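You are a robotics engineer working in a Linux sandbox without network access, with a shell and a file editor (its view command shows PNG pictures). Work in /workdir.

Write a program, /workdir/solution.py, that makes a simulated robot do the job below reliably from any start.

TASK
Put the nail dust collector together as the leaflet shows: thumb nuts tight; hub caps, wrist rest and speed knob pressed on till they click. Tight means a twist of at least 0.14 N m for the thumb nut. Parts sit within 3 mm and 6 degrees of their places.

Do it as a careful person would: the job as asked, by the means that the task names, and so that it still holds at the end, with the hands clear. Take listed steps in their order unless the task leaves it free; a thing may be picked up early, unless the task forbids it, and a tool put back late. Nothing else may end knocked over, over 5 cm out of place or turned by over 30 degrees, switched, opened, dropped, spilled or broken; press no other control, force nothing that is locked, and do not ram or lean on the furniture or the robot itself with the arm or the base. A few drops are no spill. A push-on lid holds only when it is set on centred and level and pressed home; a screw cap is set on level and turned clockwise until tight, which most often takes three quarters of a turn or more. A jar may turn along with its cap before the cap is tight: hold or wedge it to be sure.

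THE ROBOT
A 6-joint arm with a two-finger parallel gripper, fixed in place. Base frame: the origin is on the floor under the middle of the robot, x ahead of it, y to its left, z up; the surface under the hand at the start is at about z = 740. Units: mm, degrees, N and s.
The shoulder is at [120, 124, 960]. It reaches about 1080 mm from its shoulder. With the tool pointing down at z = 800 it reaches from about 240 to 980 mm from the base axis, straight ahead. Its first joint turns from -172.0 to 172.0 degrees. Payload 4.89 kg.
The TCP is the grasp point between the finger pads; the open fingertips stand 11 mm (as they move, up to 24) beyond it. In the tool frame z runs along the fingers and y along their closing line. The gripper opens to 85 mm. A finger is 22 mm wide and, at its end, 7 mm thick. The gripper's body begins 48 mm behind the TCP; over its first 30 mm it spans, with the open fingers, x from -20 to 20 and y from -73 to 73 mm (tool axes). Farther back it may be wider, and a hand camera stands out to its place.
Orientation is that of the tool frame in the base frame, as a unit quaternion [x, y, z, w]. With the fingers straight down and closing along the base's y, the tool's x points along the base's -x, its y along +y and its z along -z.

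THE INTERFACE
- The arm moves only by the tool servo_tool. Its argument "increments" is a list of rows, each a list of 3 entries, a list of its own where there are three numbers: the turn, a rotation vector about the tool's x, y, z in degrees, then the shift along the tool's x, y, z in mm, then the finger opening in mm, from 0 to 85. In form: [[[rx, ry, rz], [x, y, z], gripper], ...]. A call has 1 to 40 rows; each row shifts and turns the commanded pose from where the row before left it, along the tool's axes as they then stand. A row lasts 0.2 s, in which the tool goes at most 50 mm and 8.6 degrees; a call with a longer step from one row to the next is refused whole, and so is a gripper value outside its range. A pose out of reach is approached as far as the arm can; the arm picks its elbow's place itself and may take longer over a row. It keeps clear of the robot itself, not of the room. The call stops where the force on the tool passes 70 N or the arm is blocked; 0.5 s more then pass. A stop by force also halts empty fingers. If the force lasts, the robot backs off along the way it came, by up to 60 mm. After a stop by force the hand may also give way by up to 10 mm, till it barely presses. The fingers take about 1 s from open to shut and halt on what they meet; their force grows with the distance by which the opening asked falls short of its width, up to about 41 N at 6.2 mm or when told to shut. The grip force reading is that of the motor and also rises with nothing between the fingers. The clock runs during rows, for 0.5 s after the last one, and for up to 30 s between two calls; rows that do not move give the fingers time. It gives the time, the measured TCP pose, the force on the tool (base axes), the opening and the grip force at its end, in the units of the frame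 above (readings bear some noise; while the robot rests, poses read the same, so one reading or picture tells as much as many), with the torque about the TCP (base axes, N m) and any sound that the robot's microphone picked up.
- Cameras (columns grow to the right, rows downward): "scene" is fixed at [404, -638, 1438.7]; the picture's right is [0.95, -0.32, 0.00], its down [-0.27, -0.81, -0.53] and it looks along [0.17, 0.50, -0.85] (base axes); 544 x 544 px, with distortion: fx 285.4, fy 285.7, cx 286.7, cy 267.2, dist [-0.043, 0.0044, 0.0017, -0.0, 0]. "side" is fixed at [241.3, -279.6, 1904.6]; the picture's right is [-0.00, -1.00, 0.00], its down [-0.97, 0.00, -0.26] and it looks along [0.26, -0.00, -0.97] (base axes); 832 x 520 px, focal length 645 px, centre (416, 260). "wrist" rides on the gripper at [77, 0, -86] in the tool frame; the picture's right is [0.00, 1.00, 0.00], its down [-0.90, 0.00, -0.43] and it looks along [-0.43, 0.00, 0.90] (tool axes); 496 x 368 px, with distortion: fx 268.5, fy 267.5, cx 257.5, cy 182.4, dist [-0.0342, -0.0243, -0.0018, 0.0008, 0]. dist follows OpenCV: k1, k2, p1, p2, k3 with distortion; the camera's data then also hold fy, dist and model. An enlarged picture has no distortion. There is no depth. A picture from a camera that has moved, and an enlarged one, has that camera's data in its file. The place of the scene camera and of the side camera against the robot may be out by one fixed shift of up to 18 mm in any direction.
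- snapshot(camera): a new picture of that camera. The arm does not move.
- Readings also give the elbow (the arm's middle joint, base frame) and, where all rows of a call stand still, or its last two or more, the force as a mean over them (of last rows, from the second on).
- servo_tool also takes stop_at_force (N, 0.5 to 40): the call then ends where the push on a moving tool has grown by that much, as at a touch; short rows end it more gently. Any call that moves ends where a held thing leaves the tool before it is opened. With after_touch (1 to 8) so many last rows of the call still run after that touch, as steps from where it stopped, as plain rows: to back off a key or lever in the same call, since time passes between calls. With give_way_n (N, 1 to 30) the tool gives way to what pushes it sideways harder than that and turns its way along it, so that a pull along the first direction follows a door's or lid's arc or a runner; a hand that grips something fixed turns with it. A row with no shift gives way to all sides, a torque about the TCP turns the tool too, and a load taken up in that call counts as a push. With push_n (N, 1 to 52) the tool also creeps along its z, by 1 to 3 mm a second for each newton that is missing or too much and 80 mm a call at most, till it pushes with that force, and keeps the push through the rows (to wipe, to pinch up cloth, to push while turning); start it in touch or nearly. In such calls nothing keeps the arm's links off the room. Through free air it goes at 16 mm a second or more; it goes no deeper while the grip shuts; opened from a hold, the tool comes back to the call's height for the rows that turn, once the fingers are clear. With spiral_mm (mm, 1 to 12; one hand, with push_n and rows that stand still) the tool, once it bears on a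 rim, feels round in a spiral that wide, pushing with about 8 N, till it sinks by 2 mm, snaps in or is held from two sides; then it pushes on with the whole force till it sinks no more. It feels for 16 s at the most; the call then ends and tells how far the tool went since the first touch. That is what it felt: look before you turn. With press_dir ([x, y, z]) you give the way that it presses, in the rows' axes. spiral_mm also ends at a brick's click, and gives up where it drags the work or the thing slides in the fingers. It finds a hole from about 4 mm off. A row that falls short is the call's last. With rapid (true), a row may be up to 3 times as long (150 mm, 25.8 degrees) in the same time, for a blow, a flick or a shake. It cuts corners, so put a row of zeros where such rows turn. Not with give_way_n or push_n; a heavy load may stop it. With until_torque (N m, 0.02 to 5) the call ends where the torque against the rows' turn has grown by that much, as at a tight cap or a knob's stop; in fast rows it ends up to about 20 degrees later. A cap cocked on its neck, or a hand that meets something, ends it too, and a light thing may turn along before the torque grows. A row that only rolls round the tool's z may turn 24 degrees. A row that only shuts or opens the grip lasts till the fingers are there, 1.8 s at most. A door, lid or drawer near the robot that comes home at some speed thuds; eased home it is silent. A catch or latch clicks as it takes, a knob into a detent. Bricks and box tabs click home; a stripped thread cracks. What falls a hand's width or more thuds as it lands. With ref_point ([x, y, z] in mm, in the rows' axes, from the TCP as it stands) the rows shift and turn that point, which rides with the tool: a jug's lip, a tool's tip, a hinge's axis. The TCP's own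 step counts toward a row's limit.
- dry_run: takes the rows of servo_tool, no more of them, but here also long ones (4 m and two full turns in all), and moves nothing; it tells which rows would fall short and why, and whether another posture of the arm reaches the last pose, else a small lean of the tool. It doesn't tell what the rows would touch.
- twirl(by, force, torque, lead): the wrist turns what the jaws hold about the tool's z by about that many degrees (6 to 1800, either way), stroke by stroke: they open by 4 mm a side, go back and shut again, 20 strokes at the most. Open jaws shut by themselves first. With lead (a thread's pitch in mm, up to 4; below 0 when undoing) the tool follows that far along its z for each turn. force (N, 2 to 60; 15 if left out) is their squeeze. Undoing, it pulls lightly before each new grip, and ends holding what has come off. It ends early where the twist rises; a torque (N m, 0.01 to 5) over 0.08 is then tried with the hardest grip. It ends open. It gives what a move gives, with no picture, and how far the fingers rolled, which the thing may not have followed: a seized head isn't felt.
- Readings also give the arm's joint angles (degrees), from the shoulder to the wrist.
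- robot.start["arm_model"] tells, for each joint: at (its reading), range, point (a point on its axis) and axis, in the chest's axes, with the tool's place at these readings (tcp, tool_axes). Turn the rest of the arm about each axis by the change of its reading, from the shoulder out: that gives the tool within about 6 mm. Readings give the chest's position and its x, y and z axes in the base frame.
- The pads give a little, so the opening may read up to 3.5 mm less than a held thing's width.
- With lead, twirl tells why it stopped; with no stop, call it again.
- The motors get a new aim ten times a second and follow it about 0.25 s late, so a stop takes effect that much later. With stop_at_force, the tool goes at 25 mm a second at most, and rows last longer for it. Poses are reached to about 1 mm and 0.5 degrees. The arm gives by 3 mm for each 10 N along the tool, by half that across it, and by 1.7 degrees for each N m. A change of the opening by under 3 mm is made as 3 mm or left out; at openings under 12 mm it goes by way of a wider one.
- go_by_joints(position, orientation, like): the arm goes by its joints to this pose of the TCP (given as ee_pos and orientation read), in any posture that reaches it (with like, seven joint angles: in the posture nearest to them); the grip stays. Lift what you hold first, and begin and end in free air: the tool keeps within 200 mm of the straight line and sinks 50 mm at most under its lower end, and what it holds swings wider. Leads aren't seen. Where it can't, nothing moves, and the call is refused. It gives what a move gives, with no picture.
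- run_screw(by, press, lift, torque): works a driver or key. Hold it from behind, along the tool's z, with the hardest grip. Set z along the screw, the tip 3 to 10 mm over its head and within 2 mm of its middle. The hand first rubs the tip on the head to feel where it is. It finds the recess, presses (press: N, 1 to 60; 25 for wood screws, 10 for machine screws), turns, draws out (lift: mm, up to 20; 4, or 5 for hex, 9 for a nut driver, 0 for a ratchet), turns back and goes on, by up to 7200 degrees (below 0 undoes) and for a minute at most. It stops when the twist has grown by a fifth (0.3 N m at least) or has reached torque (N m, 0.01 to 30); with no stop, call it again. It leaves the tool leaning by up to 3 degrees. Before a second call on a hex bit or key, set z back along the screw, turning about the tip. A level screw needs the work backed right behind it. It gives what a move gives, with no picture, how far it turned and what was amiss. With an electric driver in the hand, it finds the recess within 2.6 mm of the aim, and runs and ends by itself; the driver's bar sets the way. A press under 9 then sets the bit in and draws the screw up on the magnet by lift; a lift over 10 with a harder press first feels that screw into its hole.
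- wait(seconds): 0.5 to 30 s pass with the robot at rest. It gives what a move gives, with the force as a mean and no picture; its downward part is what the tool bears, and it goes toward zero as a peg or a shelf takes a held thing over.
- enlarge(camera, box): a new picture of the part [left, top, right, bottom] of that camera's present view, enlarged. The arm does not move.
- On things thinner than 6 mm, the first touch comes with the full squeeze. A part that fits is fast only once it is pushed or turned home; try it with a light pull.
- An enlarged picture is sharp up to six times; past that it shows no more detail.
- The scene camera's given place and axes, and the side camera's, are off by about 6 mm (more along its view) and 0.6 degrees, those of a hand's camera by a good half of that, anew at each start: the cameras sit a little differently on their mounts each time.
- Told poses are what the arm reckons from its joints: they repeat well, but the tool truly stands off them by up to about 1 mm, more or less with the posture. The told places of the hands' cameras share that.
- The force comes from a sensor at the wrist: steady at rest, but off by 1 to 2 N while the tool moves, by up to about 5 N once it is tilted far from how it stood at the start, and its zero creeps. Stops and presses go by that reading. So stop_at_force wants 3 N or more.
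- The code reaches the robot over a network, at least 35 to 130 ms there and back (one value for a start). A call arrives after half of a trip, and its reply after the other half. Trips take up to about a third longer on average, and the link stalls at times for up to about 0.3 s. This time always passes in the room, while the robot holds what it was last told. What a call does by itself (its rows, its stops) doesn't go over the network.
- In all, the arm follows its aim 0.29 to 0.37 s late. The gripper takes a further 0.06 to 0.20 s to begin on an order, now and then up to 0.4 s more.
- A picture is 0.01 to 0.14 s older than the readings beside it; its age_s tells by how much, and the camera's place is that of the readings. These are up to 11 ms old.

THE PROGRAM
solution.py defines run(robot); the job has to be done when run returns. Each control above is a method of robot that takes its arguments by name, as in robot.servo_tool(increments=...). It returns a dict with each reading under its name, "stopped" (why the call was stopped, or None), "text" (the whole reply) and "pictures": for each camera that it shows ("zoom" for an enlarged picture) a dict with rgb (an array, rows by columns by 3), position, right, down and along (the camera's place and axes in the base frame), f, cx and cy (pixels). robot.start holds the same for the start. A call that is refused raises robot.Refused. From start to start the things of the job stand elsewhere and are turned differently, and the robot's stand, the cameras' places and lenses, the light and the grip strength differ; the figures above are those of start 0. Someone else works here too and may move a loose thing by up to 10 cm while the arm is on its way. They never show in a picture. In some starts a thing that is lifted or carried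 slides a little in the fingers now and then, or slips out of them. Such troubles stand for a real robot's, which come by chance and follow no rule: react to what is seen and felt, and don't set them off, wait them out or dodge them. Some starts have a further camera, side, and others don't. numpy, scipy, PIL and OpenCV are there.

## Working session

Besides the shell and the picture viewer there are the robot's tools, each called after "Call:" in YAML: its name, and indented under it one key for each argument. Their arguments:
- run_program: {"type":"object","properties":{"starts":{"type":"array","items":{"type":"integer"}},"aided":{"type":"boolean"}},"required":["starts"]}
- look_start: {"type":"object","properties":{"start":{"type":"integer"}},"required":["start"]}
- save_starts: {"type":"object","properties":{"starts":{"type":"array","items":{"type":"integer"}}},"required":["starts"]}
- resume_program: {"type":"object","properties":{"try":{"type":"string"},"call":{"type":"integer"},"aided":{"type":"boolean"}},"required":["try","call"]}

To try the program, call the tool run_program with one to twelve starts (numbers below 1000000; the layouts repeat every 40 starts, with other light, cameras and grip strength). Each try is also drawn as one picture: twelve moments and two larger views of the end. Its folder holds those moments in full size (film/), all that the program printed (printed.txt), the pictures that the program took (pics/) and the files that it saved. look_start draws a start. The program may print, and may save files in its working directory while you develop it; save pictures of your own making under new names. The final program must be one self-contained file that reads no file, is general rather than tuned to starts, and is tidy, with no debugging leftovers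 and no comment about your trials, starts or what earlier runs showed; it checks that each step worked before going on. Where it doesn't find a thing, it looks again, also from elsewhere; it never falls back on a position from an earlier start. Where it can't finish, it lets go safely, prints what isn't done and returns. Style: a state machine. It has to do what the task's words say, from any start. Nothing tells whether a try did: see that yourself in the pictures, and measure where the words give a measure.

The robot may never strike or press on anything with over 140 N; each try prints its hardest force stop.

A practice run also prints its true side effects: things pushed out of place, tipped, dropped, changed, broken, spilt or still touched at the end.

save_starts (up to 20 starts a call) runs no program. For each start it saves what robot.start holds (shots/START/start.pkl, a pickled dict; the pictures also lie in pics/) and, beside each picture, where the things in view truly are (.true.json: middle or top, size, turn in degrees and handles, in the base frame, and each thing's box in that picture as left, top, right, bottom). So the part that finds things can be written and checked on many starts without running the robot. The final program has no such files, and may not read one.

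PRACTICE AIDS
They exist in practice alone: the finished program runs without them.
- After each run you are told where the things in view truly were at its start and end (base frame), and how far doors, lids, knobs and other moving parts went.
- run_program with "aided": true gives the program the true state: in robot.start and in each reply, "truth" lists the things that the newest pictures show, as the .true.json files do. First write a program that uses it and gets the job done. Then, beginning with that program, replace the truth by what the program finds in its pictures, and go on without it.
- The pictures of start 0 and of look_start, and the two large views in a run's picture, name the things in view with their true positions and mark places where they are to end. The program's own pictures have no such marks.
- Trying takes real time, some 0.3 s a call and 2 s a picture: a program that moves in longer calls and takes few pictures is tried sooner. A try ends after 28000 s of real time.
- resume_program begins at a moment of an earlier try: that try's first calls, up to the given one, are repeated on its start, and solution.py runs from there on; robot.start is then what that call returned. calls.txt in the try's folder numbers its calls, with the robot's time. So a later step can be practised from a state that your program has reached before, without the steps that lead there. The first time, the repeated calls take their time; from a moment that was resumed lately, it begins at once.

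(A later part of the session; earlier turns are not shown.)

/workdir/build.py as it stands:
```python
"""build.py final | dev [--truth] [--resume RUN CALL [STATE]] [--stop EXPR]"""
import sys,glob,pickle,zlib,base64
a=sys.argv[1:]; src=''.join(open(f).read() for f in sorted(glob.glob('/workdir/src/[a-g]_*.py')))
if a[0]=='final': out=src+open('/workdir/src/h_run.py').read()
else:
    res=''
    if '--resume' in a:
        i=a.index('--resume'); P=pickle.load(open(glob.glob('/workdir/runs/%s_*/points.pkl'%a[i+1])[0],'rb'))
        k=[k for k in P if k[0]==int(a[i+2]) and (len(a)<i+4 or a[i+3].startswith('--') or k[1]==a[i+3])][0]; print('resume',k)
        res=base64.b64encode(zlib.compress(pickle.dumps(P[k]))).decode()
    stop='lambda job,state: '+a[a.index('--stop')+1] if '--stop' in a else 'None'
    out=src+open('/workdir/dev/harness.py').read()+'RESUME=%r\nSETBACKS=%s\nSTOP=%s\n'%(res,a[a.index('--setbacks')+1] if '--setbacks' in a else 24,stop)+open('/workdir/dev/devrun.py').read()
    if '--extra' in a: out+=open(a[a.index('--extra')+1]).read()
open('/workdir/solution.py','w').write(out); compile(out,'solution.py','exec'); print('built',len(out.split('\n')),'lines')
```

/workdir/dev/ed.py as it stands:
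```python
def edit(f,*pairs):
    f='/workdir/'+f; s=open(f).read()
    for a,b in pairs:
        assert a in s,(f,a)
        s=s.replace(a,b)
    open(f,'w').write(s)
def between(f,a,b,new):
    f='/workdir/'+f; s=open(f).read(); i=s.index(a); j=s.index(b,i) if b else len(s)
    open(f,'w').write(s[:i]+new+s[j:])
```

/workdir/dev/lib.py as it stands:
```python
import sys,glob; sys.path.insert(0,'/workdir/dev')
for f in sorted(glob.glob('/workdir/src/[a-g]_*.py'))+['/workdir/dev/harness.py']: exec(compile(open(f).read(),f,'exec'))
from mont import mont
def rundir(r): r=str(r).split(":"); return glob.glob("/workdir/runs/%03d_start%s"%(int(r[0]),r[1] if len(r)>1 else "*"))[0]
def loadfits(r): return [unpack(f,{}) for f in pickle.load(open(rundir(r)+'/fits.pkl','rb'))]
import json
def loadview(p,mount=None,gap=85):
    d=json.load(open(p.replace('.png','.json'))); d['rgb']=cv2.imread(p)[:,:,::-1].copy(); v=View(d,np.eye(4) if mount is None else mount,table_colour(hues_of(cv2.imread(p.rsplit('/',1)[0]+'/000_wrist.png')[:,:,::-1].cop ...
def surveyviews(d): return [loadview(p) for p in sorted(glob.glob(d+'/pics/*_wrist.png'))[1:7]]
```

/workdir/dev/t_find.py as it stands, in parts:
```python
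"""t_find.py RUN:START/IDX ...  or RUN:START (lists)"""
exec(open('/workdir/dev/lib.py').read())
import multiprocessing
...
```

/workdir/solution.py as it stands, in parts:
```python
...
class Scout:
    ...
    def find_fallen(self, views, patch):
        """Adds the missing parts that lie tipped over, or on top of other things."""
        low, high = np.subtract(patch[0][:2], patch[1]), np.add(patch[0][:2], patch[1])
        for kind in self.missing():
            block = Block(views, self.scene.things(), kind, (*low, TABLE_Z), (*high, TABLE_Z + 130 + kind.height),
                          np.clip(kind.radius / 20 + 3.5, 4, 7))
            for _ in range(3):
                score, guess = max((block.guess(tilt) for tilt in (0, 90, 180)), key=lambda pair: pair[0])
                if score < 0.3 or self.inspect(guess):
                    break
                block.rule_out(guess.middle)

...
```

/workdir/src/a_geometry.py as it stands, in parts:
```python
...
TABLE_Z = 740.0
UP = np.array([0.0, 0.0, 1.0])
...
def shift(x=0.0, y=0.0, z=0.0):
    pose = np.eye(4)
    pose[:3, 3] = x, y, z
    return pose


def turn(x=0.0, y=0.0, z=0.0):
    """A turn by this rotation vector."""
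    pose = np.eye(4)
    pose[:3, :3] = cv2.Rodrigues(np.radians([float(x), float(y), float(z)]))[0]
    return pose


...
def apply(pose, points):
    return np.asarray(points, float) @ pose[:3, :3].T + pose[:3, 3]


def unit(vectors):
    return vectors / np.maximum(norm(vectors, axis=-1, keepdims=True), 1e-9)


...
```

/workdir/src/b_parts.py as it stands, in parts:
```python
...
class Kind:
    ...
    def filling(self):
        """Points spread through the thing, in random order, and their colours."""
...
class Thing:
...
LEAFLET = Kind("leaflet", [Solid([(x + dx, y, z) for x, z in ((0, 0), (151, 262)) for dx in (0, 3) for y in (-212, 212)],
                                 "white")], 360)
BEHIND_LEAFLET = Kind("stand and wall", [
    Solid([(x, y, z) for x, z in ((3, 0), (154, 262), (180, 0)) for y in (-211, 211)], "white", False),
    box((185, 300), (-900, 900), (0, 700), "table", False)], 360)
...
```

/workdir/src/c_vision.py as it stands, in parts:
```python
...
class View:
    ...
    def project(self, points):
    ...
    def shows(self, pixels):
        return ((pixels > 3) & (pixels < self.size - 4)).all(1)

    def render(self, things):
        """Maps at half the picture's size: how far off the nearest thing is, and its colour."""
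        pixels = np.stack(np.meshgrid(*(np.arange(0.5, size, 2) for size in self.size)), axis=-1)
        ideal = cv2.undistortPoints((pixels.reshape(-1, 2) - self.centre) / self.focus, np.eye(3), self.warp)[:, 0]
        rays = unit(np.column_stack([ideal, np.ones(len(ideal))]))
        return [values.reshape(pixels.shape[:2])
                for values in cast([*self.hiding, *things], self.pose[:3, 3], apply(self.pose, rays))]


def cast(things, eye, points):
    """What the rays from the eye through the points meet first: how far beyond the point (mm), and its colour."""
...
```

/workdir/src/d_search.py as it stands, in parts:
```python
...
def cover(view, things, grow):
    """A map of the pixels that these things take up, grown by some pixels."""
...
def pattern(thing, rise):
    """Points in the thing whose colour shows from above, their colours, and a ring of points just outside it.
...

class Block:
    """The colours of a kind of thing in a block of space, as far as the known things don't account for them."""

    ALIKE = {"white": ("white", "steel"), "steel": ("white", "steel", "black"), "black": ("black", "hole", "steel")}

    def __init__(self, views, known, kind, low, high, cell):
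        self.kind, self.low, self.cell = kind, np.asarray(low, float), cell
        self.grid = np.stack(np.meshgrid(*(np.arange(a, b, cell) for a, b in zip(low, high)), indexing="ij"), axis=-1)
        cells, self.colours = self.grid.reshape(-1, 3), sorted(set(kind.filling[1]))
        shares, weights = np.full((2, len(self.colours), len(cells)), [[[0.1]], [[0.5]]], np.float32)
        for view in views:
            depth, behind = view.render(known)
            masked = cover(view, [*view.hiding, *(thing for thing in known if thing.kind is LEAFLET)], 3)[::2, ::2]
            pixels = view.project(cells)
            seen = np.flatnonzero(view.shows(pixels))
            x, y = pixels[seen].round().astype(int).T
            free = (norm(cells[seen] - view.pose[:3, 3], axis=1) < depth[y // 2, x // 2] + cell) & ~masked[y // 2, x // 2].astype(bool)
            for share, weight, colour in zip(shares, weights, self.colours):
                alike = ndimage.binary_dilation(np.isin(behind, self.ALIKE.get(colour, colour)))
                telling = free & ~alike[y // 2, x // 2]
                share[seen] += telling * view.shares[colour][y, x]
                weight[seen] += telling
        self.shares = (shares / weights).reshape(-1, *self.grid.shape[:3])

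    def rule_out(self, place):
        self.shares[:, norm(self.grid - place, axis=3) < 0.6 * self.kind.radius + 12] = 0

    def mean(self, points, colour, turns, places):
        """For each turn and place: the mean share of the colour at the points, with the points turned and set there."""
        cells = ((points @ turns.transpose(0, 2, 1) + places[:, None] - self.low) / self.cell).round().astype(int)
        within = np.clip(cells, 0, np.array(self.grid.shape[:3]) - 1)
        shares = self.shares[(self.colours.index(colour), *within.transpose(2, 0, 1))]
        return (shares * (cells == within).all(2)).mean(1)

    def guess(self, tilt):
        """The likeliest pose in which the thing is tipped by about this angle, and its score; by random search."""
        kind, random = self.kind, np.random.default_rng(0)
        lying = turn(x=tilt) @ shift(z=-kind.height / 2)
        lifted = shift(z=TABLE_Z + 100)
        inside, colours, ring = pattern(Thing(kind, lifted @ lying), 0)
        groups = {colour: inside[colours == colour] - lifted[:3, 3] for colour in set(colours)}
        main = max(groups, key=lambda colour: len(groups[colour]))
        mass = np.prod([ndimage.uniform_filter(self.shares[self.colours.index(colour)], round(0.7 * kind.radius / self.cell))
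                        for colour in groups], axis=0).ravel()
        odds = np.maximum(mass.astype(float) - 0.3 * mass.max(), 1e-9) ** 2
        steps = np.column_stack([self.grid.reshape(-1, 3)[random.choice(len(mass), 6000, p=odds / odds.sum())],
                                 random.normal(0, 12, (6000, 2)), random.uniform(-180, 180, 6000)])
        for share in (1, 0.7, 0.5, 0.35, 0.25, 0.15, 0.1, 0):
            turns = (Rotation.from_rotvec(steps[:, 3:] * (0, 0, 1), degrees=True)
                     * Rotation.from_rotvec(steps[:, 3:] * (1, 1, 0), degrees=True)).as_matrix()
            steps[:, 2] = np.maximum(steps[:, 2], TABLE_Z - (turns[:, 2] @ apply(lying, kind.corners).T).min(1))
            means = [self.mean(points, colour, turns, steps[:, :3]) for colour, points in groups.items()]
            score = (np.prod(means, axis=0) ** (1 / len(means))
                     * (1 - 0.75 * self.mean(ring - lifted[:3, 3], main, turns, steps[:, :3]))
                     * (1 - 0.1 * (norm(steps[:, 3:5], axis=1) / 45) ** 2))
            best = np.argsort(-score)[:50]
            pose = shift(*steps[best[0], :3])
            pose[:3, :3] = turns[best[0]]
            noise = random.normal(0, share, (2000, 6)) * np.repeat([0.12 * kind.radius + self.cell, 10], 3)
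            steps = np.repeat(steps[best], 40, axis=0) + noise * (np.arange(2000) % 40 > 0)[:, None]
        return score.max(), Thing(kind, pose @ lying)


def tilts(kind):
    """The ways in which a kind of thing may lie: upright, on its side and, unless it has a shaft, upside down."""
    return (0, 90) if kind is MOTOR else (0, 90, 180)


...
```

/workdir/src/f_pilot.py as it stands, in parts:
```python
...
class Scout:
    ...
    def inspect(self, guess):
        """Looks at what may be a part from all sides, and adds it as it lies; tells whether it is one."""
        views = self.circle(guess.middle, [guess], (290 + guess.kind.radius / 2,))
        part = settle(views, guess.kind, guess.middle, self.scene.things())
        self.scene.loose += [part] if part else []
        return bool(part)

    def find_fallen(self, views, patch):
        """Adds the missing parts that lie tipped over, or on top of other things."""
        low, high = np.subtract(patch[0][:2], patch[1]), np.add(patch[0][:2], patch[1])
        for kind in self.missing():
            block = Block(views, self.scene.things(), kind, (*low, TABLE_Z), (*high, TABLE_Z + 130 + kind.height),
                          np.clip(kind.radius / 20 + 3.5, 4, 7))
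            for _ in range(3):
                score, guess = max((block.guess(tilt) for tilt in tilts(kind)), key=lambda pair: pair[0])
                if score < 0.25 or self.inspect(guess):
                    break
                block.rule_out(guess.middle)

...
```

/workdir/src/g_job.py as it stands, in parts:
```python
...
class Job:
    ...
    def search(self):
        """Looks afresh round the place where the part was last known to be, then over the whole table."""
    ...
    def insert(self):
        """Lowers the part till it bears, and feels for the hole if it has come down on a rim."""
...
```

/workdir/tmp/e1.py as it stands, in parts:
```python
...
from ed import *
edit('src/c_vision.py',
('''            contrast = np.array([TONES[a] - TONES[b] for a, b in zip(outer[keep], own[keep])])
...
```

View /workdir/tmp/a.png

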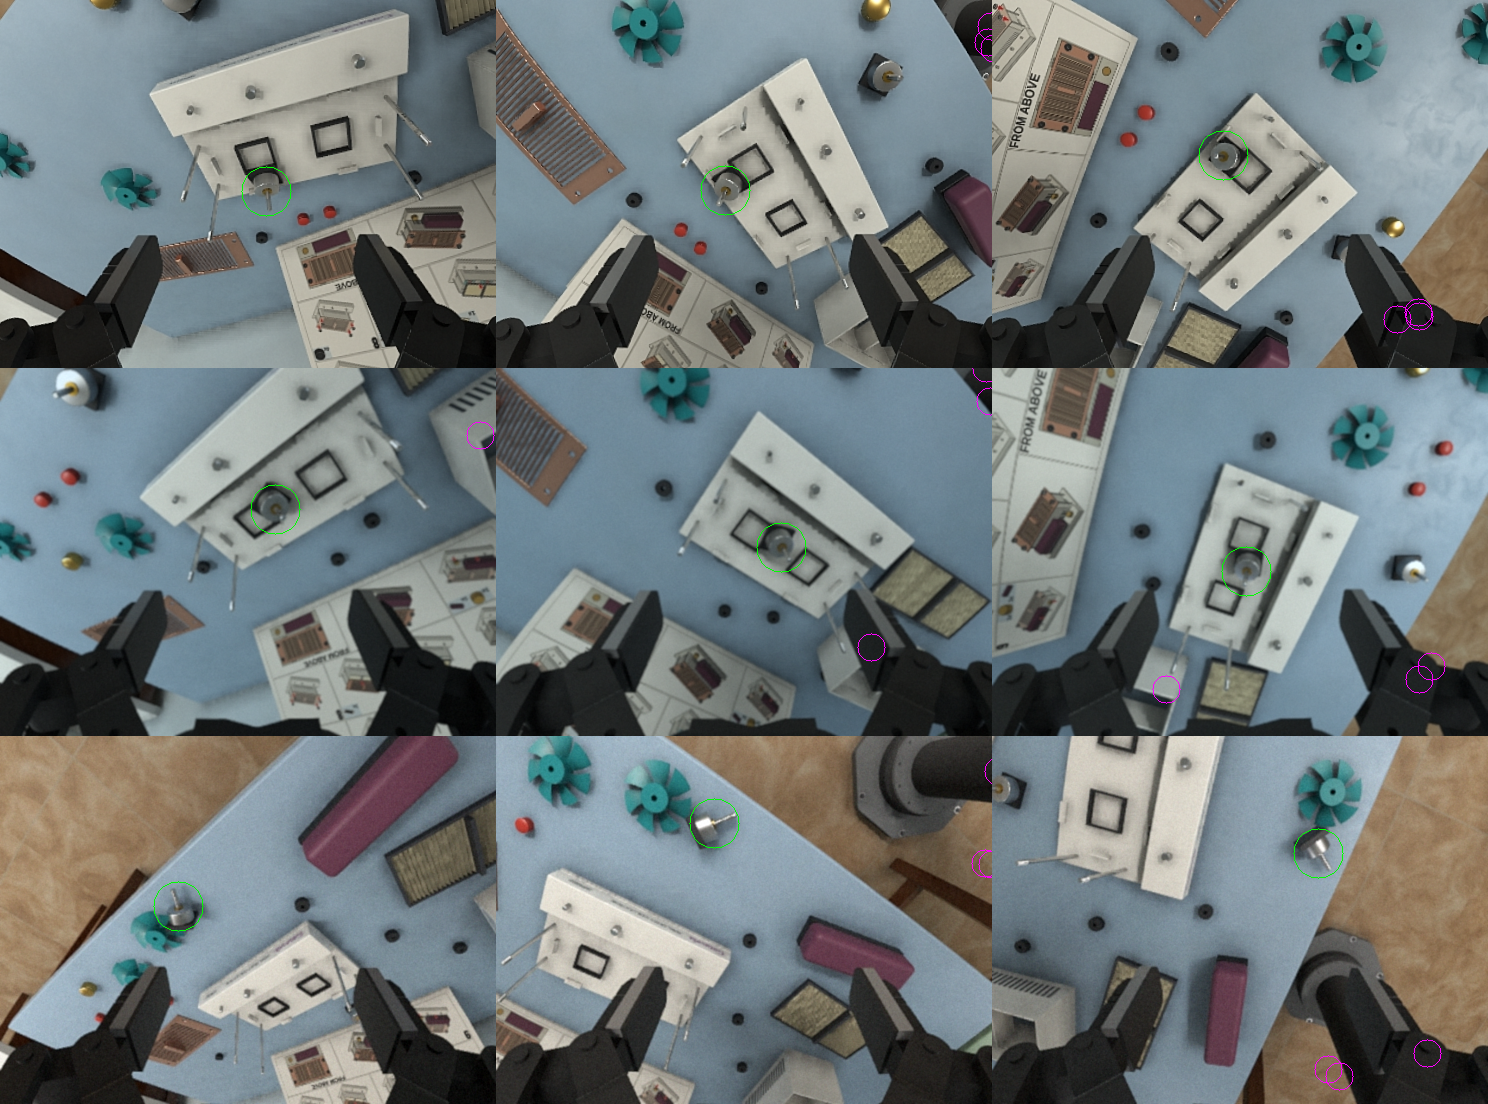

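```bash
cd /workdir && for f in runs/01[0-9]_*/log.txt; do if grep -q "slipped" $f; then echo "$f $(grep -c slipped $f)"; grep -B3 "slipped" $f | cut -c1-170 | grep -v '^--' | tail -8; fi; done | head -90; ls runs | wc -l; ls runs | cut -c1-3 | uniq -c | tr '\n' ' '
```

```text
runs/016_start7/log.txt 1
   fit87 speed knob (541.8 -545.7 740.0 yaw -0.0 tilt 0.0) q=0.89 moved [-0.3  0.3 -0.  -0.   0.  -0. ] err [-0.2  0.3  0. ] yaw 0.0 truetilt 0 0.04s
#323 carry speed knob t=1346 real=1171  
   #324 servo_tool {} z=814.1 F=[0.5, 1.0, -0.3] T=[-0.15, 0.05, 0.03] gap=16.0 stop=row 6: the held thing left the tool {'h': 13.3}
carry: the speed knob slipped out of the fingers
runs/017_start43/log.txt 2
   #31 servo_tool {'stop_at_force': 6} z=774.5 F=[0.1, -1.1, 1.1] T=[0.17, 0.02, 0.02] gap=50.4 stop= {}
   fit3 fan motor (443.5 -296.7 740.0 yaw 37.6 tilt 0.0) q=0.92 moved [-0.   0.4  0.   0.   0.   0.1] err [-0.5  1.3 -0. ] yaw 0.6 truetilt 0 0.10s
   #34 servo_tool {} z=794.6 F=[0.0, -0.1, 0.7] T=[0.03, 0.01, -0.01] gap=22.4 stop=row 6: the held thing left the tool {'h': 7.9}
pick: the fan motor slipped out of the fingers
   fit20 fan rotor (537.6 -609.0 740.0 yaw 15.5 tilt 0.0) q=0.63 moved [-0.1  0.4 -0.   0.  -0.   0.5] err [0.6 1.  0. ] yaw -0.3 truetilt 0 0.24s
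#94 carry fan rotor t=194 real=225  
   #95 servo_tool {} z=923.5 F=[0.1, -0.7, 1.5] T=[0.11, 0.01, 0.0] gap=17.6 stop=row 10: the held thing left the tool {'heard': 'thud', 'h': 109.9}
carry: the fan rotor slipped out of the fingers
runs/017_start46/log.txt 1
   #391 servo_tool {'stop_at_force': 6} z=801.5 F=[0.6, -0.9, -0.7] T=[0.15, 0.11, -0.04] gap=63.1 stop= {}
   fit112 wrist rest (534.5 -75.7 740.0 yaw 94.6 tilt 0.0) q=0.97 moved [-0.3  0.4 -0.  -0.   0.   0.4] err [-0.5  0.3  0. ] yaw 0.6 truetilt 0 0.04s
   #394 servo_tool {} z=821.3 F=[-0.1, -0.8, -1.5] T=[0.13, 0.0, -0.07] gap=35.3 stop=row 5: the held thing left the tool {'h': -14.4}
pick: the wrist rest slipped out of the fingers
runs/018_start54/log.txt 1
   fit11 filter (534.7 -98.7 740.0 yaw 91.8 tilt 0.0) q=0.74 moved [-0.3 -0.1 -0.   0.   0.   0.1] err [ 3.7 -0.7  0. ] yaw -0.2 truetilt 0 0.06s
#54 carry filter t=118 real=93  
   #55 servo_tool {} z=918.3 F=[0.8, 0.1, 0.7] T=[-0.04, 0.12, 0.0] gap=0.0 stop=row 25: the held thing left the tool {'h': 69.2}
carry: the filter slipped out of the fingers
62
      1 003       1 004       1 005       1 006       1 007       1 008       1 009       1 010       4 011       1 012      12 013       5 014       3 015       6 016      12 017       6 018       1 019       4 020 
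```

```bash
cd /workdir && cp -r src tmp/src_v3 && python - <<'E'
import sys; sys.path.insert(0,'/workdir/dev')
from ed import *
between('src/d_search.py','class Block:','def tilts(kind)','''class Block:
    """The colours of a kind of thing in a block of space, as far as the known things don't account for them.

    The colour "known" is the one that the known things and the table should show.
    """

    ALIKE = {"white": ("white", "steel"), "steel": ("steel", "black"), "black": ("black", "hole", "steel"), "known": ()}

    def __init__(self, views, known, kind, low, high, cell):
        self.kind, self.low, self.cell = kind, np.asarray(low, float), cell
        self.grid = np.stack(np.meshgrid(*(np.arange(a, b, cell) for a, b in zip(low, high)), indexing="ij"), axis=-1)
        cells, self.colours = self.grid.reshape(-1, 3), [*sorted(set(kind.filling[1])), "known"]
        shares, weights = np.full((2, len(self.colours), len(cells)), [[[0.15]], [[1.0]]], np.float32)
        stand = [thing for thing in known if thing.kind in (LEAFLET, BEHIND_LEAFLET)]
        for view in views:
            depth, behind = view.render(known)
            depth[cover(view, [*view.hiding, *stand], 3)[::2, ::2] > 0] = 0
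            pixels = view.project(cells)
            seen = np.flatnonzero(view.shows(pixels))
            x, y = pixels[seen].round().astype(int).T
            free = norm(cells[seen] - view.pose[:3, 3], axis=1) < depth[y // 2, x // 2] + cell
            maps = dict(view.shares, known=sum((behind == colour).repeat(2, 0).repeat(2, 1) * share
                                               for colour, share in view.shares.items()))
            for share, weight, colour in zip(shares, weights, self.colours):
                telling = free & ~ndimage.binary_dilation(np.isin(behind, self.ALIKE.get(colour, colour)))[y // 2, x // 2]
                share[seen] += telling * maps[colour][y, x]
                weight[seen] += telling
        self.shares = (shares / weights).reshape(-1, *self.grid.shape[:3])
        floor = self.grid[:, :, 0]
        heights = TABLE_Z - cast([thing for thing in known if thing not in stand], floor.mean((0, 1)) + 1e5 * UP,
                                 floor.reshape(-1, 3) * (1, 1, 0) + TABLE_Z * UP)[0]
        self.roof = ndimage.maximum_filter(heights.reshape(floor.shape[:2]) + 3, 1 + 2 * math.ceil(kind.radius / cell))

    def rule_out(self, place):
        self.shares[:, norm(self.grid - place, axis=3) < 0.6 * self.kind.radius + 12] = 0

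    def index(self, points):
        """The cells of the points, and whether they are in the block."""
        cells = ((points - self.low) / self.cell).round().astype(int)
        within = np.clip(cells, 0, np.array(self.grid.shape[:3]) - 1)
        return tuple(np.moveaxis(within, -1, 0)), (cells == within).all(-1)

    def mean(self, points, colour, turns, places):
        """For each turn and place: the mean share of the colour at the points, with the points turned and set there."""
        cells, within = self.index(points @ turns.transpose(0, 2, 1) + places[:, None])
        return (self.shares[self.colours.index(colour)][cells] * within).mean(1)

    def guess(self, tilt):
        """The likeliest pose in which the thing is tipped by about this angle, and its score; by random search."""
        kind, random = self.kind, np.random.default_rng(0)
        lying = turn(x=tilt) @ shift(z=-kind.height / 2)
        lifted = shift(z=TABLE_Z + 100)
        inside, colours, ring = pattern(Thing(kind, lifted @ lying), 0)
        groups = {colour: inside[colours == colour] - lifted[:3, 3] for colour in sorted(set(colours))}
        mass = np.prod([ndimage.uniform_filter(self.shares[self.colours.index(colour)], round(0.7 * kind.radius / self.cell))
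                        for colour in groups], axis=0)
        mass = (mass * (self.grid[..., 2] < self.roof[..., None] + max(kind.height / 2, kind.radius))).ravel()
        odds = np.maximum(mass.astype(float) - 0.3 * mass.max(), 1e-9) ** 2
        steps = np.column_stack([self.grid.reshape(-1, 3)[random.choice(len(mass), 6000, p=odds / odds.sum())],
                                 random.normal(0, 12, (6000, 2)), random.uniform(-180, 180, 6000)])
        for share in (1, 0.7, 0.5, 0.35, 0.25, 0.15, 0.1, 0):
            turns = (Rotation.from_rotvec(steps[:, 3:] * (0, 0, 1), degrees=True)
                     * Rotation.from_rotvec(steps[:, 3:] * (1, 1, 0), degrees=True)).as_matrix()
            lowest = (turns[:, 2] @ apply(lying, kind.corners).T).min(1)
            steps[:, 2] = np.clip(steps[:, 2] + lowest, TABLE_Z, self.roof[self.index(steps[:, :3])[0][:2]]) - lowest
            means = [self.mean(points, colour, turns, steps[:, :3]) for colour, points in groups.items()]
            score = (np.prod(means, axis=0) ** (1 / len(means))
                     * (0.25 + self.mean(ring - lifted[:3, 3], "known", turns, steps[:, :3]))
                     * (1 - 0.1 * (norm(steps[:, 3:5], axis=1) / 45) ** 2))
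            best = np.argsort(-score)[:50]
            pose = shift(*steps[best[0], :3])
            pose[:3, :3] = turns[best[0]]
            noise = random.normal(0, share, (2000, 6)) * np.repeat([0.12 * kind.radius + self.cell, 10], 3)
            steps = np.repeat(steps[best], 40, axis=0) + noise * (np.arange(2000) % 40 > 0)[:, None]
        return score.max(), Thing(kind, pose @ lying)


''')
E
python dev/t_find.py 20:2/1 20:8/1 20:10/1 20:4/1 20:4/3 20:4/4 20:8/3 20:8/5 20:8/8 20:8/11 20:10/7 20:10/11; cat dev/t_settle.py
```

```text
20:2/1 fan motor true ([707.0, -372.0, 782.0], 17): [0.56 t15 e3] [0.25 t108 e110] [0.26 t110 e161] 5s
20:8/1 fan motor true ([620.0, -420.0, 783.0], 17): [0.50 t8 e3] [0.26 t105 e98] [0.26 t109 e61] 4s
20:10/1 fan motor true ([440.0, -459.0, 756.0], 97): [0.18 t3 e228] [0.17 t26 e159] [0.21 t35 e400] 4s
20:4/1 fan motor true ([485.0, -340.0, 766.0], 0): [0.62 t6 e3] [0.19 t8 e172] [0.23 t82 e172] 4s
20:4/1 speed knob true []: [0.21 t170 e[ 342. -454.  749.]] [0.20 t172 e[ 345. -544.  751.]] [0.20 t74 e[ 346. -588.  754.]] 7s
20:4/3 speed knob true ([496.0, -252.0, 752.0], 88): [0.69 t17 e2] [0.38 t8 e27] [0.21 t63 e282] 8s
20:4/4 speed knob true ([436.0, -291.0, 748.0], 180): [0.84 t4 e3] [0.18 t173 e203] [0.17 t171 e243] 10s
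20:8/3 fan rotor true ([653.0, -400.0, 765.0], 160): [0.74 t160 e4] [0.48 t8 e43] [0.25 t37 e74] 8s
20:8/5 hub cap true ([471.0, -546.0, 746.0], 180): [0.85 t8 e3] [0.17 t165 e317] [0.16 t174 e107] 8s
20:8/8 speed knob true ([602.0, -717.0, 748.0], 180): [0.82 t4 e3] [0.23 t78 e272] [0.22 t58 e343] 9s
20:8/11 wrist rest true ([541.0, -376.0, 813.0], 0): [0.68 t9 e5] [0.35 t2 e67] [0.32 t4 e85] 7s
20:10/7 speed knob true ([497.0, -762.0, 752.0], 88): [0.73 t75 e3] [0.21 t179 e207] [0.21 t177 e145] 8s
20:10/11 wrist rest true ([609.0, -440.0, 813.0], 0): [0.73 t10 e4] [0.33 t9 e85] [0.31 t17 e90] 7s
"""t_settle.py RUN... : all logged settles that had the part near"""
exec(open('/workdir/dev/lib.py').read())
def jobs():
    for a in sys.argv[1:]:
        for d in sorted(glob.glob('/workdir/runs/%03d_*'%int(a))):
            seen=[]
            for f in sorted(glob.glob(d+'/drop*.pkl')):
                x=pickle.load(open(f,'rb'))
                if x['zoom'] and (x['truth']['tilt'] or x['truth']['foot_top_z'][0]>741): yield (f[-12:-4],dict(views=x['zoom'],kind=x['kind'],middle=np.add(x['truth']['centre'],(2.,-2,2)),scene=x['scene'],truth=x['truth']))
            for f in glob.glob(d+'/settles.pkl'):
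                for i,x in enumerate(pickle.load(open(f,'rb'))):
                    t=x['truth']
                    if t and norm(x['middle']-t['centre'])<30 and (t['name'],tuple(t['centre'])) not in seen: seen.append((t['name'],tuple(t['centre']))); yield ('%s:%s/%d'%(a,d.split('start')[1],i),x)
def work(j):
    f=unpack(j[1],{}); DEBUG.clear(); x=f['truth']
    if 'scene' in f: sc=Scene(); vars(sc).update(f['scene']); f['known']=sc.things()
    t=settle(f['views'],f['kind'],f['middle'],f['known']); D=sorted([d for d in DEBUG if d[1]==4],key=lambda d:-d[4][0])
    ok=t and abs(tilt_of(t.pose)-x['tilt'])<7 and norm(t.middle-x['centre'])<3.5
    rival=next((d for d in D[1:] if D[0][-1].pose[:3,2]@d[-1].pose[:3,2]<.8),None)
    return '%s %s %s t%d: '%('ok ' if ok else 'BAD',j[0],f['kind'].name.split()[-1],x['tilt'])+'t%.0f e%.0f q%.2f c%.2f s%.0f'%(D[0][0],norm(D[0][-1].middle-x['centre']),D[0][2],D[0][4][1],D[0][3])+(' rival %.2f'%(rival[4][0]/D[0][4][0]) if rival else '')
for o in multiprocessing.Pool(2).imap(work,jobs()): print(o,flush=True)
```

```bash
cd /workdir && python - <<'E'
import sys; sys.path.insert(0,'/workdir/dev')
from ed import *
edit('src/d_search.py',('''            means = [self.mean(points, colour, turns, steps[:, :3]) for colour, points in groups.items()]
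            score = (np.prod(means, axis=0) ** (1 / len(means))
''','''            score = (np.prod([self.mean(points, colour, turns, steps[:, :3]) ** weight
                              for (colour, points), weight in zip(groups.items(), weights)], axis=0)
'''),('''        mass = np.prod([ndimage.uniform_filter(self.shares[self.colours.index(colour)], round(0.7 * kind.radius / self.cell))
                        for colour in groups], axis=0)
''','''        weights = unit(np.array([len(points) ** 0.3 for points in groups.values()])) ** 2
        mass = np.prod([ndimage.uniform_filter(self.shares[self.colours.index(colour)], round(0.7 * kind.radius / self.cell))
                        .clip(0) ** weight for colour, weight in zip(groups, weights)], axis=0)
'''),("odds = np.maximum(mass.astype(float) - 0.3 * mass.max(), 1e-9) ** 2","odds = np.maximum(mass.astype(float) - 0.3 * mass.max(), 1e-9) ** 4"))
E
python dev/t_find.py 20:2/1 20:8/1 20:10/1 20:4/1 20:10/3 20:10/4 20:8/3 20:8/11 20:10/11;  python dev/t_settle.py 18 20
```

```text
20:2/1 fan motor true ([707.0, -372.0, 782.0], 17): [0.58 t7 e3] [0.39 t7 e135] [0.38 t16 e102] 6s
20:8/1 fan motor true ([620.0, -420.0, 783.0], 17): [0.54 t4 e2] [0.39 t14 e71] [0.38 t15 e98] 7s
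20:10/1 fan motor true ([440.0, -459.0, 756.0], 97): [0.40 t9 e24] [0.36 t18 e199] [0.35 t8 e201] 7s
20:4/1 fan motor true ([485.0, -340.0, 766.0], 0): [0.62 t4 e3] [0.38 t1 e110] [0.37 t19 e167] 6s
20:4/1 speed knob true []: [0.21 t169 e[ 342. -455.  749.]] [0.20 t74 e[ 346. -590.  754.]] [0.20 t178 e[ 341. -549.  749.]] 8s
20:10/3 fan motor true ([440.0, -459.0, 756.0], 97): [0.56 t94 e3] [0.34 t12 e206] [0.33 t7 e190] 7s
20:10/3 fan rotor true []: [0.20 t171 e[ 485. -631.  751.]] [0.20 t16 e[ 457. -532.  757.]] [0.14 t159 e[ 621. -563.  754.]] 8s
20:10/4 fan motor true ([440.0, -459.0, 756.0], 97): [0.50 t89 e6] [0.34 t8 e207] [0.34 t12 e196] 8s
20:10/4 fan rotor true []: [0.21 t16 e[ 456. -534.  756.]] [0.19 t9 e[ 488. -635.  752.]] [0.14 t21 e[ 617. -566.  759.]] 7s
20:8/3 fan rotor true ([653.0, -400.0, 765.0], 160): [0.74 t163 e3] [0.50 t7 e39] [0.28 t41 e78] 8s
20:8/11 wrist rest true ([541.0, -376.0, 813.0], 0): [0.69 t6 e9] [0.34 t7 e75] [0.34 t16 e84] 5s
20:10/11 wrist rest true ([609.0, -440.0, 813.0], 0): [0.73 t10 e8] [0.34 t10 e83] [0.32 t11 e87] 6smultiprocessing.pool.RemoteTraceback: 
"""
Traceback (most recent call last):
  File "/workdir/dev/t_settle.py", line 18, in work
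    t=settle(f['views'],f['kind'],f['middle'],f['known']); D=sorted([d for d in DEBUG if d[1]==4],key=lambda d:-d[4][0])
  File "/workdir/src/d_search.py", line 200, in settle
    block = Block(views, known, kind, np.maximum(middle - half, (-1e4, -1e4, TABLE_Z)), middle + half, half / 30)
  File "/workdir/src/d_search.py", line 135, in __init__
    maps = dict(view.shares, known=sum((behind == colour).repeat(2, 0).repeat(2, 1) * share
                                   ~~~^^^^^^^^^^^^^^^^^^^^^^^^^^^^^^^^^^^^^^^^^^^^^^^^^^^^^
  File "/workdir/src/d_search.py", line 135, in <genexpr>
    maps = dict(view.shares, known=sum((behind == colour).repeat(2, 0).repeat(2, 1) * share
                                       ~~~~~~~~~~~~~~~~~~~~~~~~~~~~~~~~~~~~~~~~~~~~~^~~~~~~
ValueError: operands could not be broadcast together with shapes (370,496) (369,496) 
"""

The above exception was the direct cause of the following exception:

Traceback (most recent call last):
  File "/workdir/dev/t_settle.py", line 22, in <module>
    for o in multiprocessing.Pool(2).imap(work,jobs()): print(o,flush=True)
             ~~~~~~~~~~~~~~~~~~~~~~~~~~~~^^^^^^^^^^^^^
ValueError: operands could not be broadcast together with shapes (370,496) (369,496) 
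```

```bash
cd /workdir && python - <<'E'
import sys; sys.path.insert(0,'/workdir/dev')
from ed import *
edit('src/d_search.py',('''            maps = dict(view.shares, known=sum((behind == colour).repeat(2, 0).repeat(2, 1) * share
                                               for colour, share in view.shares.items()))
''','''            rows, columns = np.ogrid[:view.size[1], :view.size[0]]
            expected = sum((behind == colour)[rows // 2, columns // 2] * share for colour, share in view.shares.items())
'''),('''                share[seen] += telling * maps[colour][y, x]
''','''                found = expected if colour == "known" else view.shares[colour] * (1 - 0.5 * expected)
                share[seen] += telling * found[y, x]
'''))
edit('src/c_vision.py',("np.arange(0.5, size, 2) for size in self.size","np.arange(0.5, size + 0.5, 2) for size in self.size"))
E
python dev/t_find.py 20:2/1 20:8/1 20:10/1 20:4/1 20:10/3 20:10/4 20:8/3 20:8/11 20:10/11;  python dev/t_settle.py 18 20
```

```text
20:2/1 fan motor true ([707.0, -372.0, 782.0], 17): [0.46 t7 e3] [0.28 t13 e136] [0.27 t10 e91] 6s
20:8/1 fan motor true ([620.0, -420.0, 783.0], 17): [0.41 t8 e1] [0.27 t98 e53] [0.27 t27 e53] 5s
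20:10/1 fan motor true ([440.0, -459.0, 756.0], 97): [0.41 t96 e2] [0.23 t25 e211] [0.23 t7 e195] 5s
20:4/1 fan motor true ([485.0, -340.0, 766.0], 0): [0.61 t7 e3] [0.28 t77 e177] [0.26 t18 e92] 5s
20:4/1 speed knob true []: [0.21 t170 e[ 342. -455.  749.]] [0.20 t77 e[ 346. -590.  754.]] [0.20 t178 e[ 341. -551.  749.]] 6s
20:10/3 fan motor true ([440.0, -459.0, 756.0], 97): [0.54 t95 e3] [0.23 t14 e202] [0.23 t13 e187] 5s
20:10/3 fan rotor true []: [0.20 t171 e[ 486. -631.  751.]] [0.19 t16 e[ 456. -531.  756.]] [0.14 t161 e[ 621. -560.  755.]] 6s
20:10/4 fan motor true ([440.0, -459.0, 756.0], 97): [0.49 t86 e4] [0.22 t20 e196] [0.23 t8 e200] 6s
20:10/4 fan rotor true []: [0.20 t18 e[ 458. -528.  759.]] [0.19 t10 e[ 488. -635.  753.]] [0.14 t21 e[ 624. -570.  759.]] 7s
20:8/3 fan rotor true ([653.0, -400.0, 765.0], 160): [0.74 t160 e4] [0.50 t13 e42] [0.26 t43 e78] 7s
20:8/11 wrist rest true ([541.0, -376.0, 813.0], 0): [0.69 t8 e4] [0.37 t10 e69] [0.32 t10 e88] 5s
20:10/11 wrist rest true ([609.0, -440.0, 813.0], 0): [0.73 t7 e7] [0.34 t7 e82] [0.33 t8 e84] 4s
ok  51/drop1 nut t90: t90 e2 q0.85 c0.77 s1 rival 0.21
ok  51/drop2 nut t0: t0 e2 q0.82 c0.71 s-2 rival 0.87
ok  51/drop3 nut t0: t2 e2 q0.77 c0.43 s-0 rival 0.69
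ok  51/drop4 nut t180: t179 e2 q0.79 c0.85 s1 rival 0.84
ok  51/drop5 cap t0: t1 e3 q0.83 c0.98 s1 rival 0.77
ok  51/drop6 cap t0: t4 e2 q0.77 c0.97 s0 rival 0.77
ok  55/drop2 nut t180: t178 e1 q0.86 c0.91 s0 rival 0.74
ok  55/drop3 nut t90: t91 e1 q0.86 c0.59 s1 rival 0.38
ok  56/drop2 nut t90: t90 e1 q0.76 c0.80 s-0 rival 0.33
ok  56/drop4 nut t0: t2 e0 q0.72 c0.72 s-0 rival 0.72
ok  56/drop5 cap t0: t1 e1 q0.79 c0.98 s0 rival 0.77
ok  56/drop6 cap t0: t1 e1 q0.85 c0.97 s0 rival 0.78
ok  57/drop3 nut t0: t1 e1 q0.86 c0.90 s-1 rival 0.71
ok  57/drop4 nut t0: t1 e2 q0.80 c0.72 s-0 rival 0.74
ok  57/drop5 cap t0: t1 e1 q0.83 c0.97 s0 rival 0.78
ok  57/drop6 cap t0: t2 e1 q0.89 c0.95 s0 rival 0.79
ok  58/drop1 nut t0: t2 e2 q0.89 c0.77 s-0 rival 0.66
ok  58/drop2 nut t180: t179 e1 q0.87 c0.90 s-0 rival 0.72
ok  58/drop4 nut t0: t1 e1 q0.81 c0.79 s-0 rival 0.72
ok  58/drop5 cap t0: t1 e2 q0.99 c0.97 s1 rival 0.82
ok  58/drop6 cap t0: t1 e1 q0.88 c0.98 s1 rival 0.82
ok  20:10/1 motor t97: t99 e1 q0.70 c0.75 s0 rival -0.12
ok  20:10/13 knob t88: t88 e1 q0.77 c0.91 s0 rival 0.91
ok  20:10/14 knob t0: t0 e1 q0.89 c0.89 s1 rival 0.87
ok  20:10/15 knob t88: t88 e2 q0.84 c0.91 s-0 rival 0.88
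ok  20:10/16 knob t0: t1 e1 q0.83 c0.89 s0 rival 0.85
ok  20:10/17 rest t0: t1 e2 q0.90 c0.96 s0 rival 0.07
BAD 20:2/3 motor t0: t1 e1 q0.89 c0.76 s-1 rival -0.01
BAD 20:2/6 rotor t0: t0 e1 q0.71 c0.92 s-2 rival -0.11
ok  20:4/0 motor t0: t0 e1 q0.90 c0.73 s1 rival -0.00
ok  20:4/1 cap t0: t1 e1 q0.95 c0.96 s-0 rival 0.76
ok  20:4/2 knob t88: t91 e1 q0.73 c0.92 s-0 rival 0.97
ok  20:4/3 knob t180: t179 e1 q0.86 c0.89 s-0 rival 0.87
ok  20:4/5 knob t88: t91 e2 q0.79 c0.90 s-0 rival 0.91
ok  20:4/6 rest t180: t179 e0 q0.65 c0.63 s-1 rival -0.02
ok  20:4/10 rest t180: t178 e1 q0.54 c0.61 s-1 rival 0.06
BAD 20:8/3 motor t0: t0 e1 q0.86 c0.76 s-1 rival 0.01
BAD 20:8/4 rotor t0: t0 e2 q0.68 c0.91 s-2 rival -0.03
ok  20:8/5 rotor t160: t159 e1 q0.67 c0.96 s-0 rival 0.42
ok  20:8/7 cap t180: t179 e1 q0.93 c0.82 s-1 rival 0.79
ok  20:8/8 cap t180: t180 e1 q0.95 c0.82 s-0 rival 0.72
BAD 20:8/9 cap t0: t0 e2 q0.95 c0.94 s-1 rival 0.88
ok  20:8/10 knob t180: t179 e1 q0.75 c0.89 s-0 rival 0.90
ok  20:8/11 knob t88: t88 e1 q0.79 c0.92 s-0 rival 0.85
ok  20:8/12 knob t0: t1 e2 q0.79 c0.90 s0 rival 0.84
ok  20:8/13 rest t0: t0 e1 q0.80 c0.95 s0 rival 0.01
ok  20:8/47 rest t0: t0 e1 q0.77 c0.94 s-1 rival 0.01
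```

```bash
cd /workdir && python - <<'E'
import sys; sys.path.insert(0,'/workdir/dev')
from ed import *
edit('src/f_pilot.py',("if score < 0.25 or self.inspect(guess):","if score < 0.3 or self.inspect(guess):"))
E
(cat tmp/chaos.py; echo "PLAN=lambda rng:[(i,rng.choice(['carry','late'])) for i in (6,7,8,9,10)]+[(13,'base')]"; echo "REAL=1500") > tmp/x5.py; python build.py dev --extra tmp/x5.py; cat dev/short.py | head -40
```

```text
built 2008 lines
"""short.py RUN [from_call [to_call]]: compact log"""
import sys,glob,re
r=sys.argv[1].split(':'); d=glob.glob("/workdir/runs/%03d_start%s"%(int(r[0]),r[1] if len(r)>1 else "*"))[0]
a=int(sys.argv[2]) if len(sys.argv)>2 else 0; b=int(sys.argv[3]) if len(sys.argv)>3 else 1e9; n=0; out=''
for l in open(d+'/log.txt'):
    l=l.rstrip(); m=re.match(r' *#(\d+)',l)
    if m: n=int(m.group(1))
    if not a<=n<=b: continue
    if l.startswith('#'):
        w=l.split(); 
        if w[1] in('choose','tighten'): out+='\n'+' '.join(w[:-1]).replace('choose ','')
        else: out+=' |'+w[1]+(' '+' '.join(w[-2:]) if w[-2] in('height','lean') else '')
    elif l.startswith('   fit'):
        m=re.match(r' *fit(\d+) (.*?) \(.*q=(\S+) moved \[(.*?)\] (err \[(.*?)\] yaw (\S+) truetilt (\S+))?',l); mv=[float(x) for x in m.group(4).split()]
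        out+=(' f%s%s q%s'%(m.group(1),'B' if m.group(2)=='base' else '',m.group(3)[1:] if m.group(3)[0]=='0' else '1') if float(m.group(3))<.65 else '')+(' mv[%s]'%' '.join('%g'%x for x in mv) if max(map(abs,mv[:5]))>1.9 else '')
        if m.group(5):
            e=[float(x) for x in m.group(6).split()]
            if max(map(abs,e))>2 or abs(float(m.group(7)))>2 or m.group(8)!='0': out+=' ERR[%s y%s t%s]'%(' '.join('%g'%x for x in e),m.group(7),m.group(8))
    elif l.startswith('   #'):
        m=re.match(r" *#(\d+) (\w+) (\{.*?\}) z=(\S+) F=(\[.*?\]) T=(\[.*?\]) gap=(\S+) stop=(.*?) ?(\{.*\})$",l); o=eval(m.group(3)); x=eval(m.group(9))
        if m.group(2)=='twirl': out+=' tw%.0f%s'%(x['fingers rolled'],'T' if 'torque asked' in m.group(8) else '('+m.group(8)+')' if m.group(8) and 'about' not in m.group(8) else '')+(' HEARD '+str(x['heard']) if x.get('heard') else '')
        elif m.group(8) or x.get('heard') or 'push_n' in o:
            out+=' <%s%s h%s%s>'%('push%s '%o['push_n']+('spiral ' if 'spiral_mm' in o else '') if 'push_n' in o else '',re.sub(r'row \d+: ','',m.group(8))[:60],x.get('h',''),' '+str(x['heard']) if x.get('heard') else '')
    elif l.startswith('   stock'): out+=' st'+l.split()[1]+'/'+l.split()[3]
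    elif l.startswith('   grasp'): out+=' g(%s)'%' '.join(l.split()[2::2][:4]+l.split()[-1:]) if l.split()[2]!='0' or l.split()[-1]!='0' else ''
    else: out+='\n  !! '+re.sub(r' +',' ',l.strip())[:150]
print(out)
```

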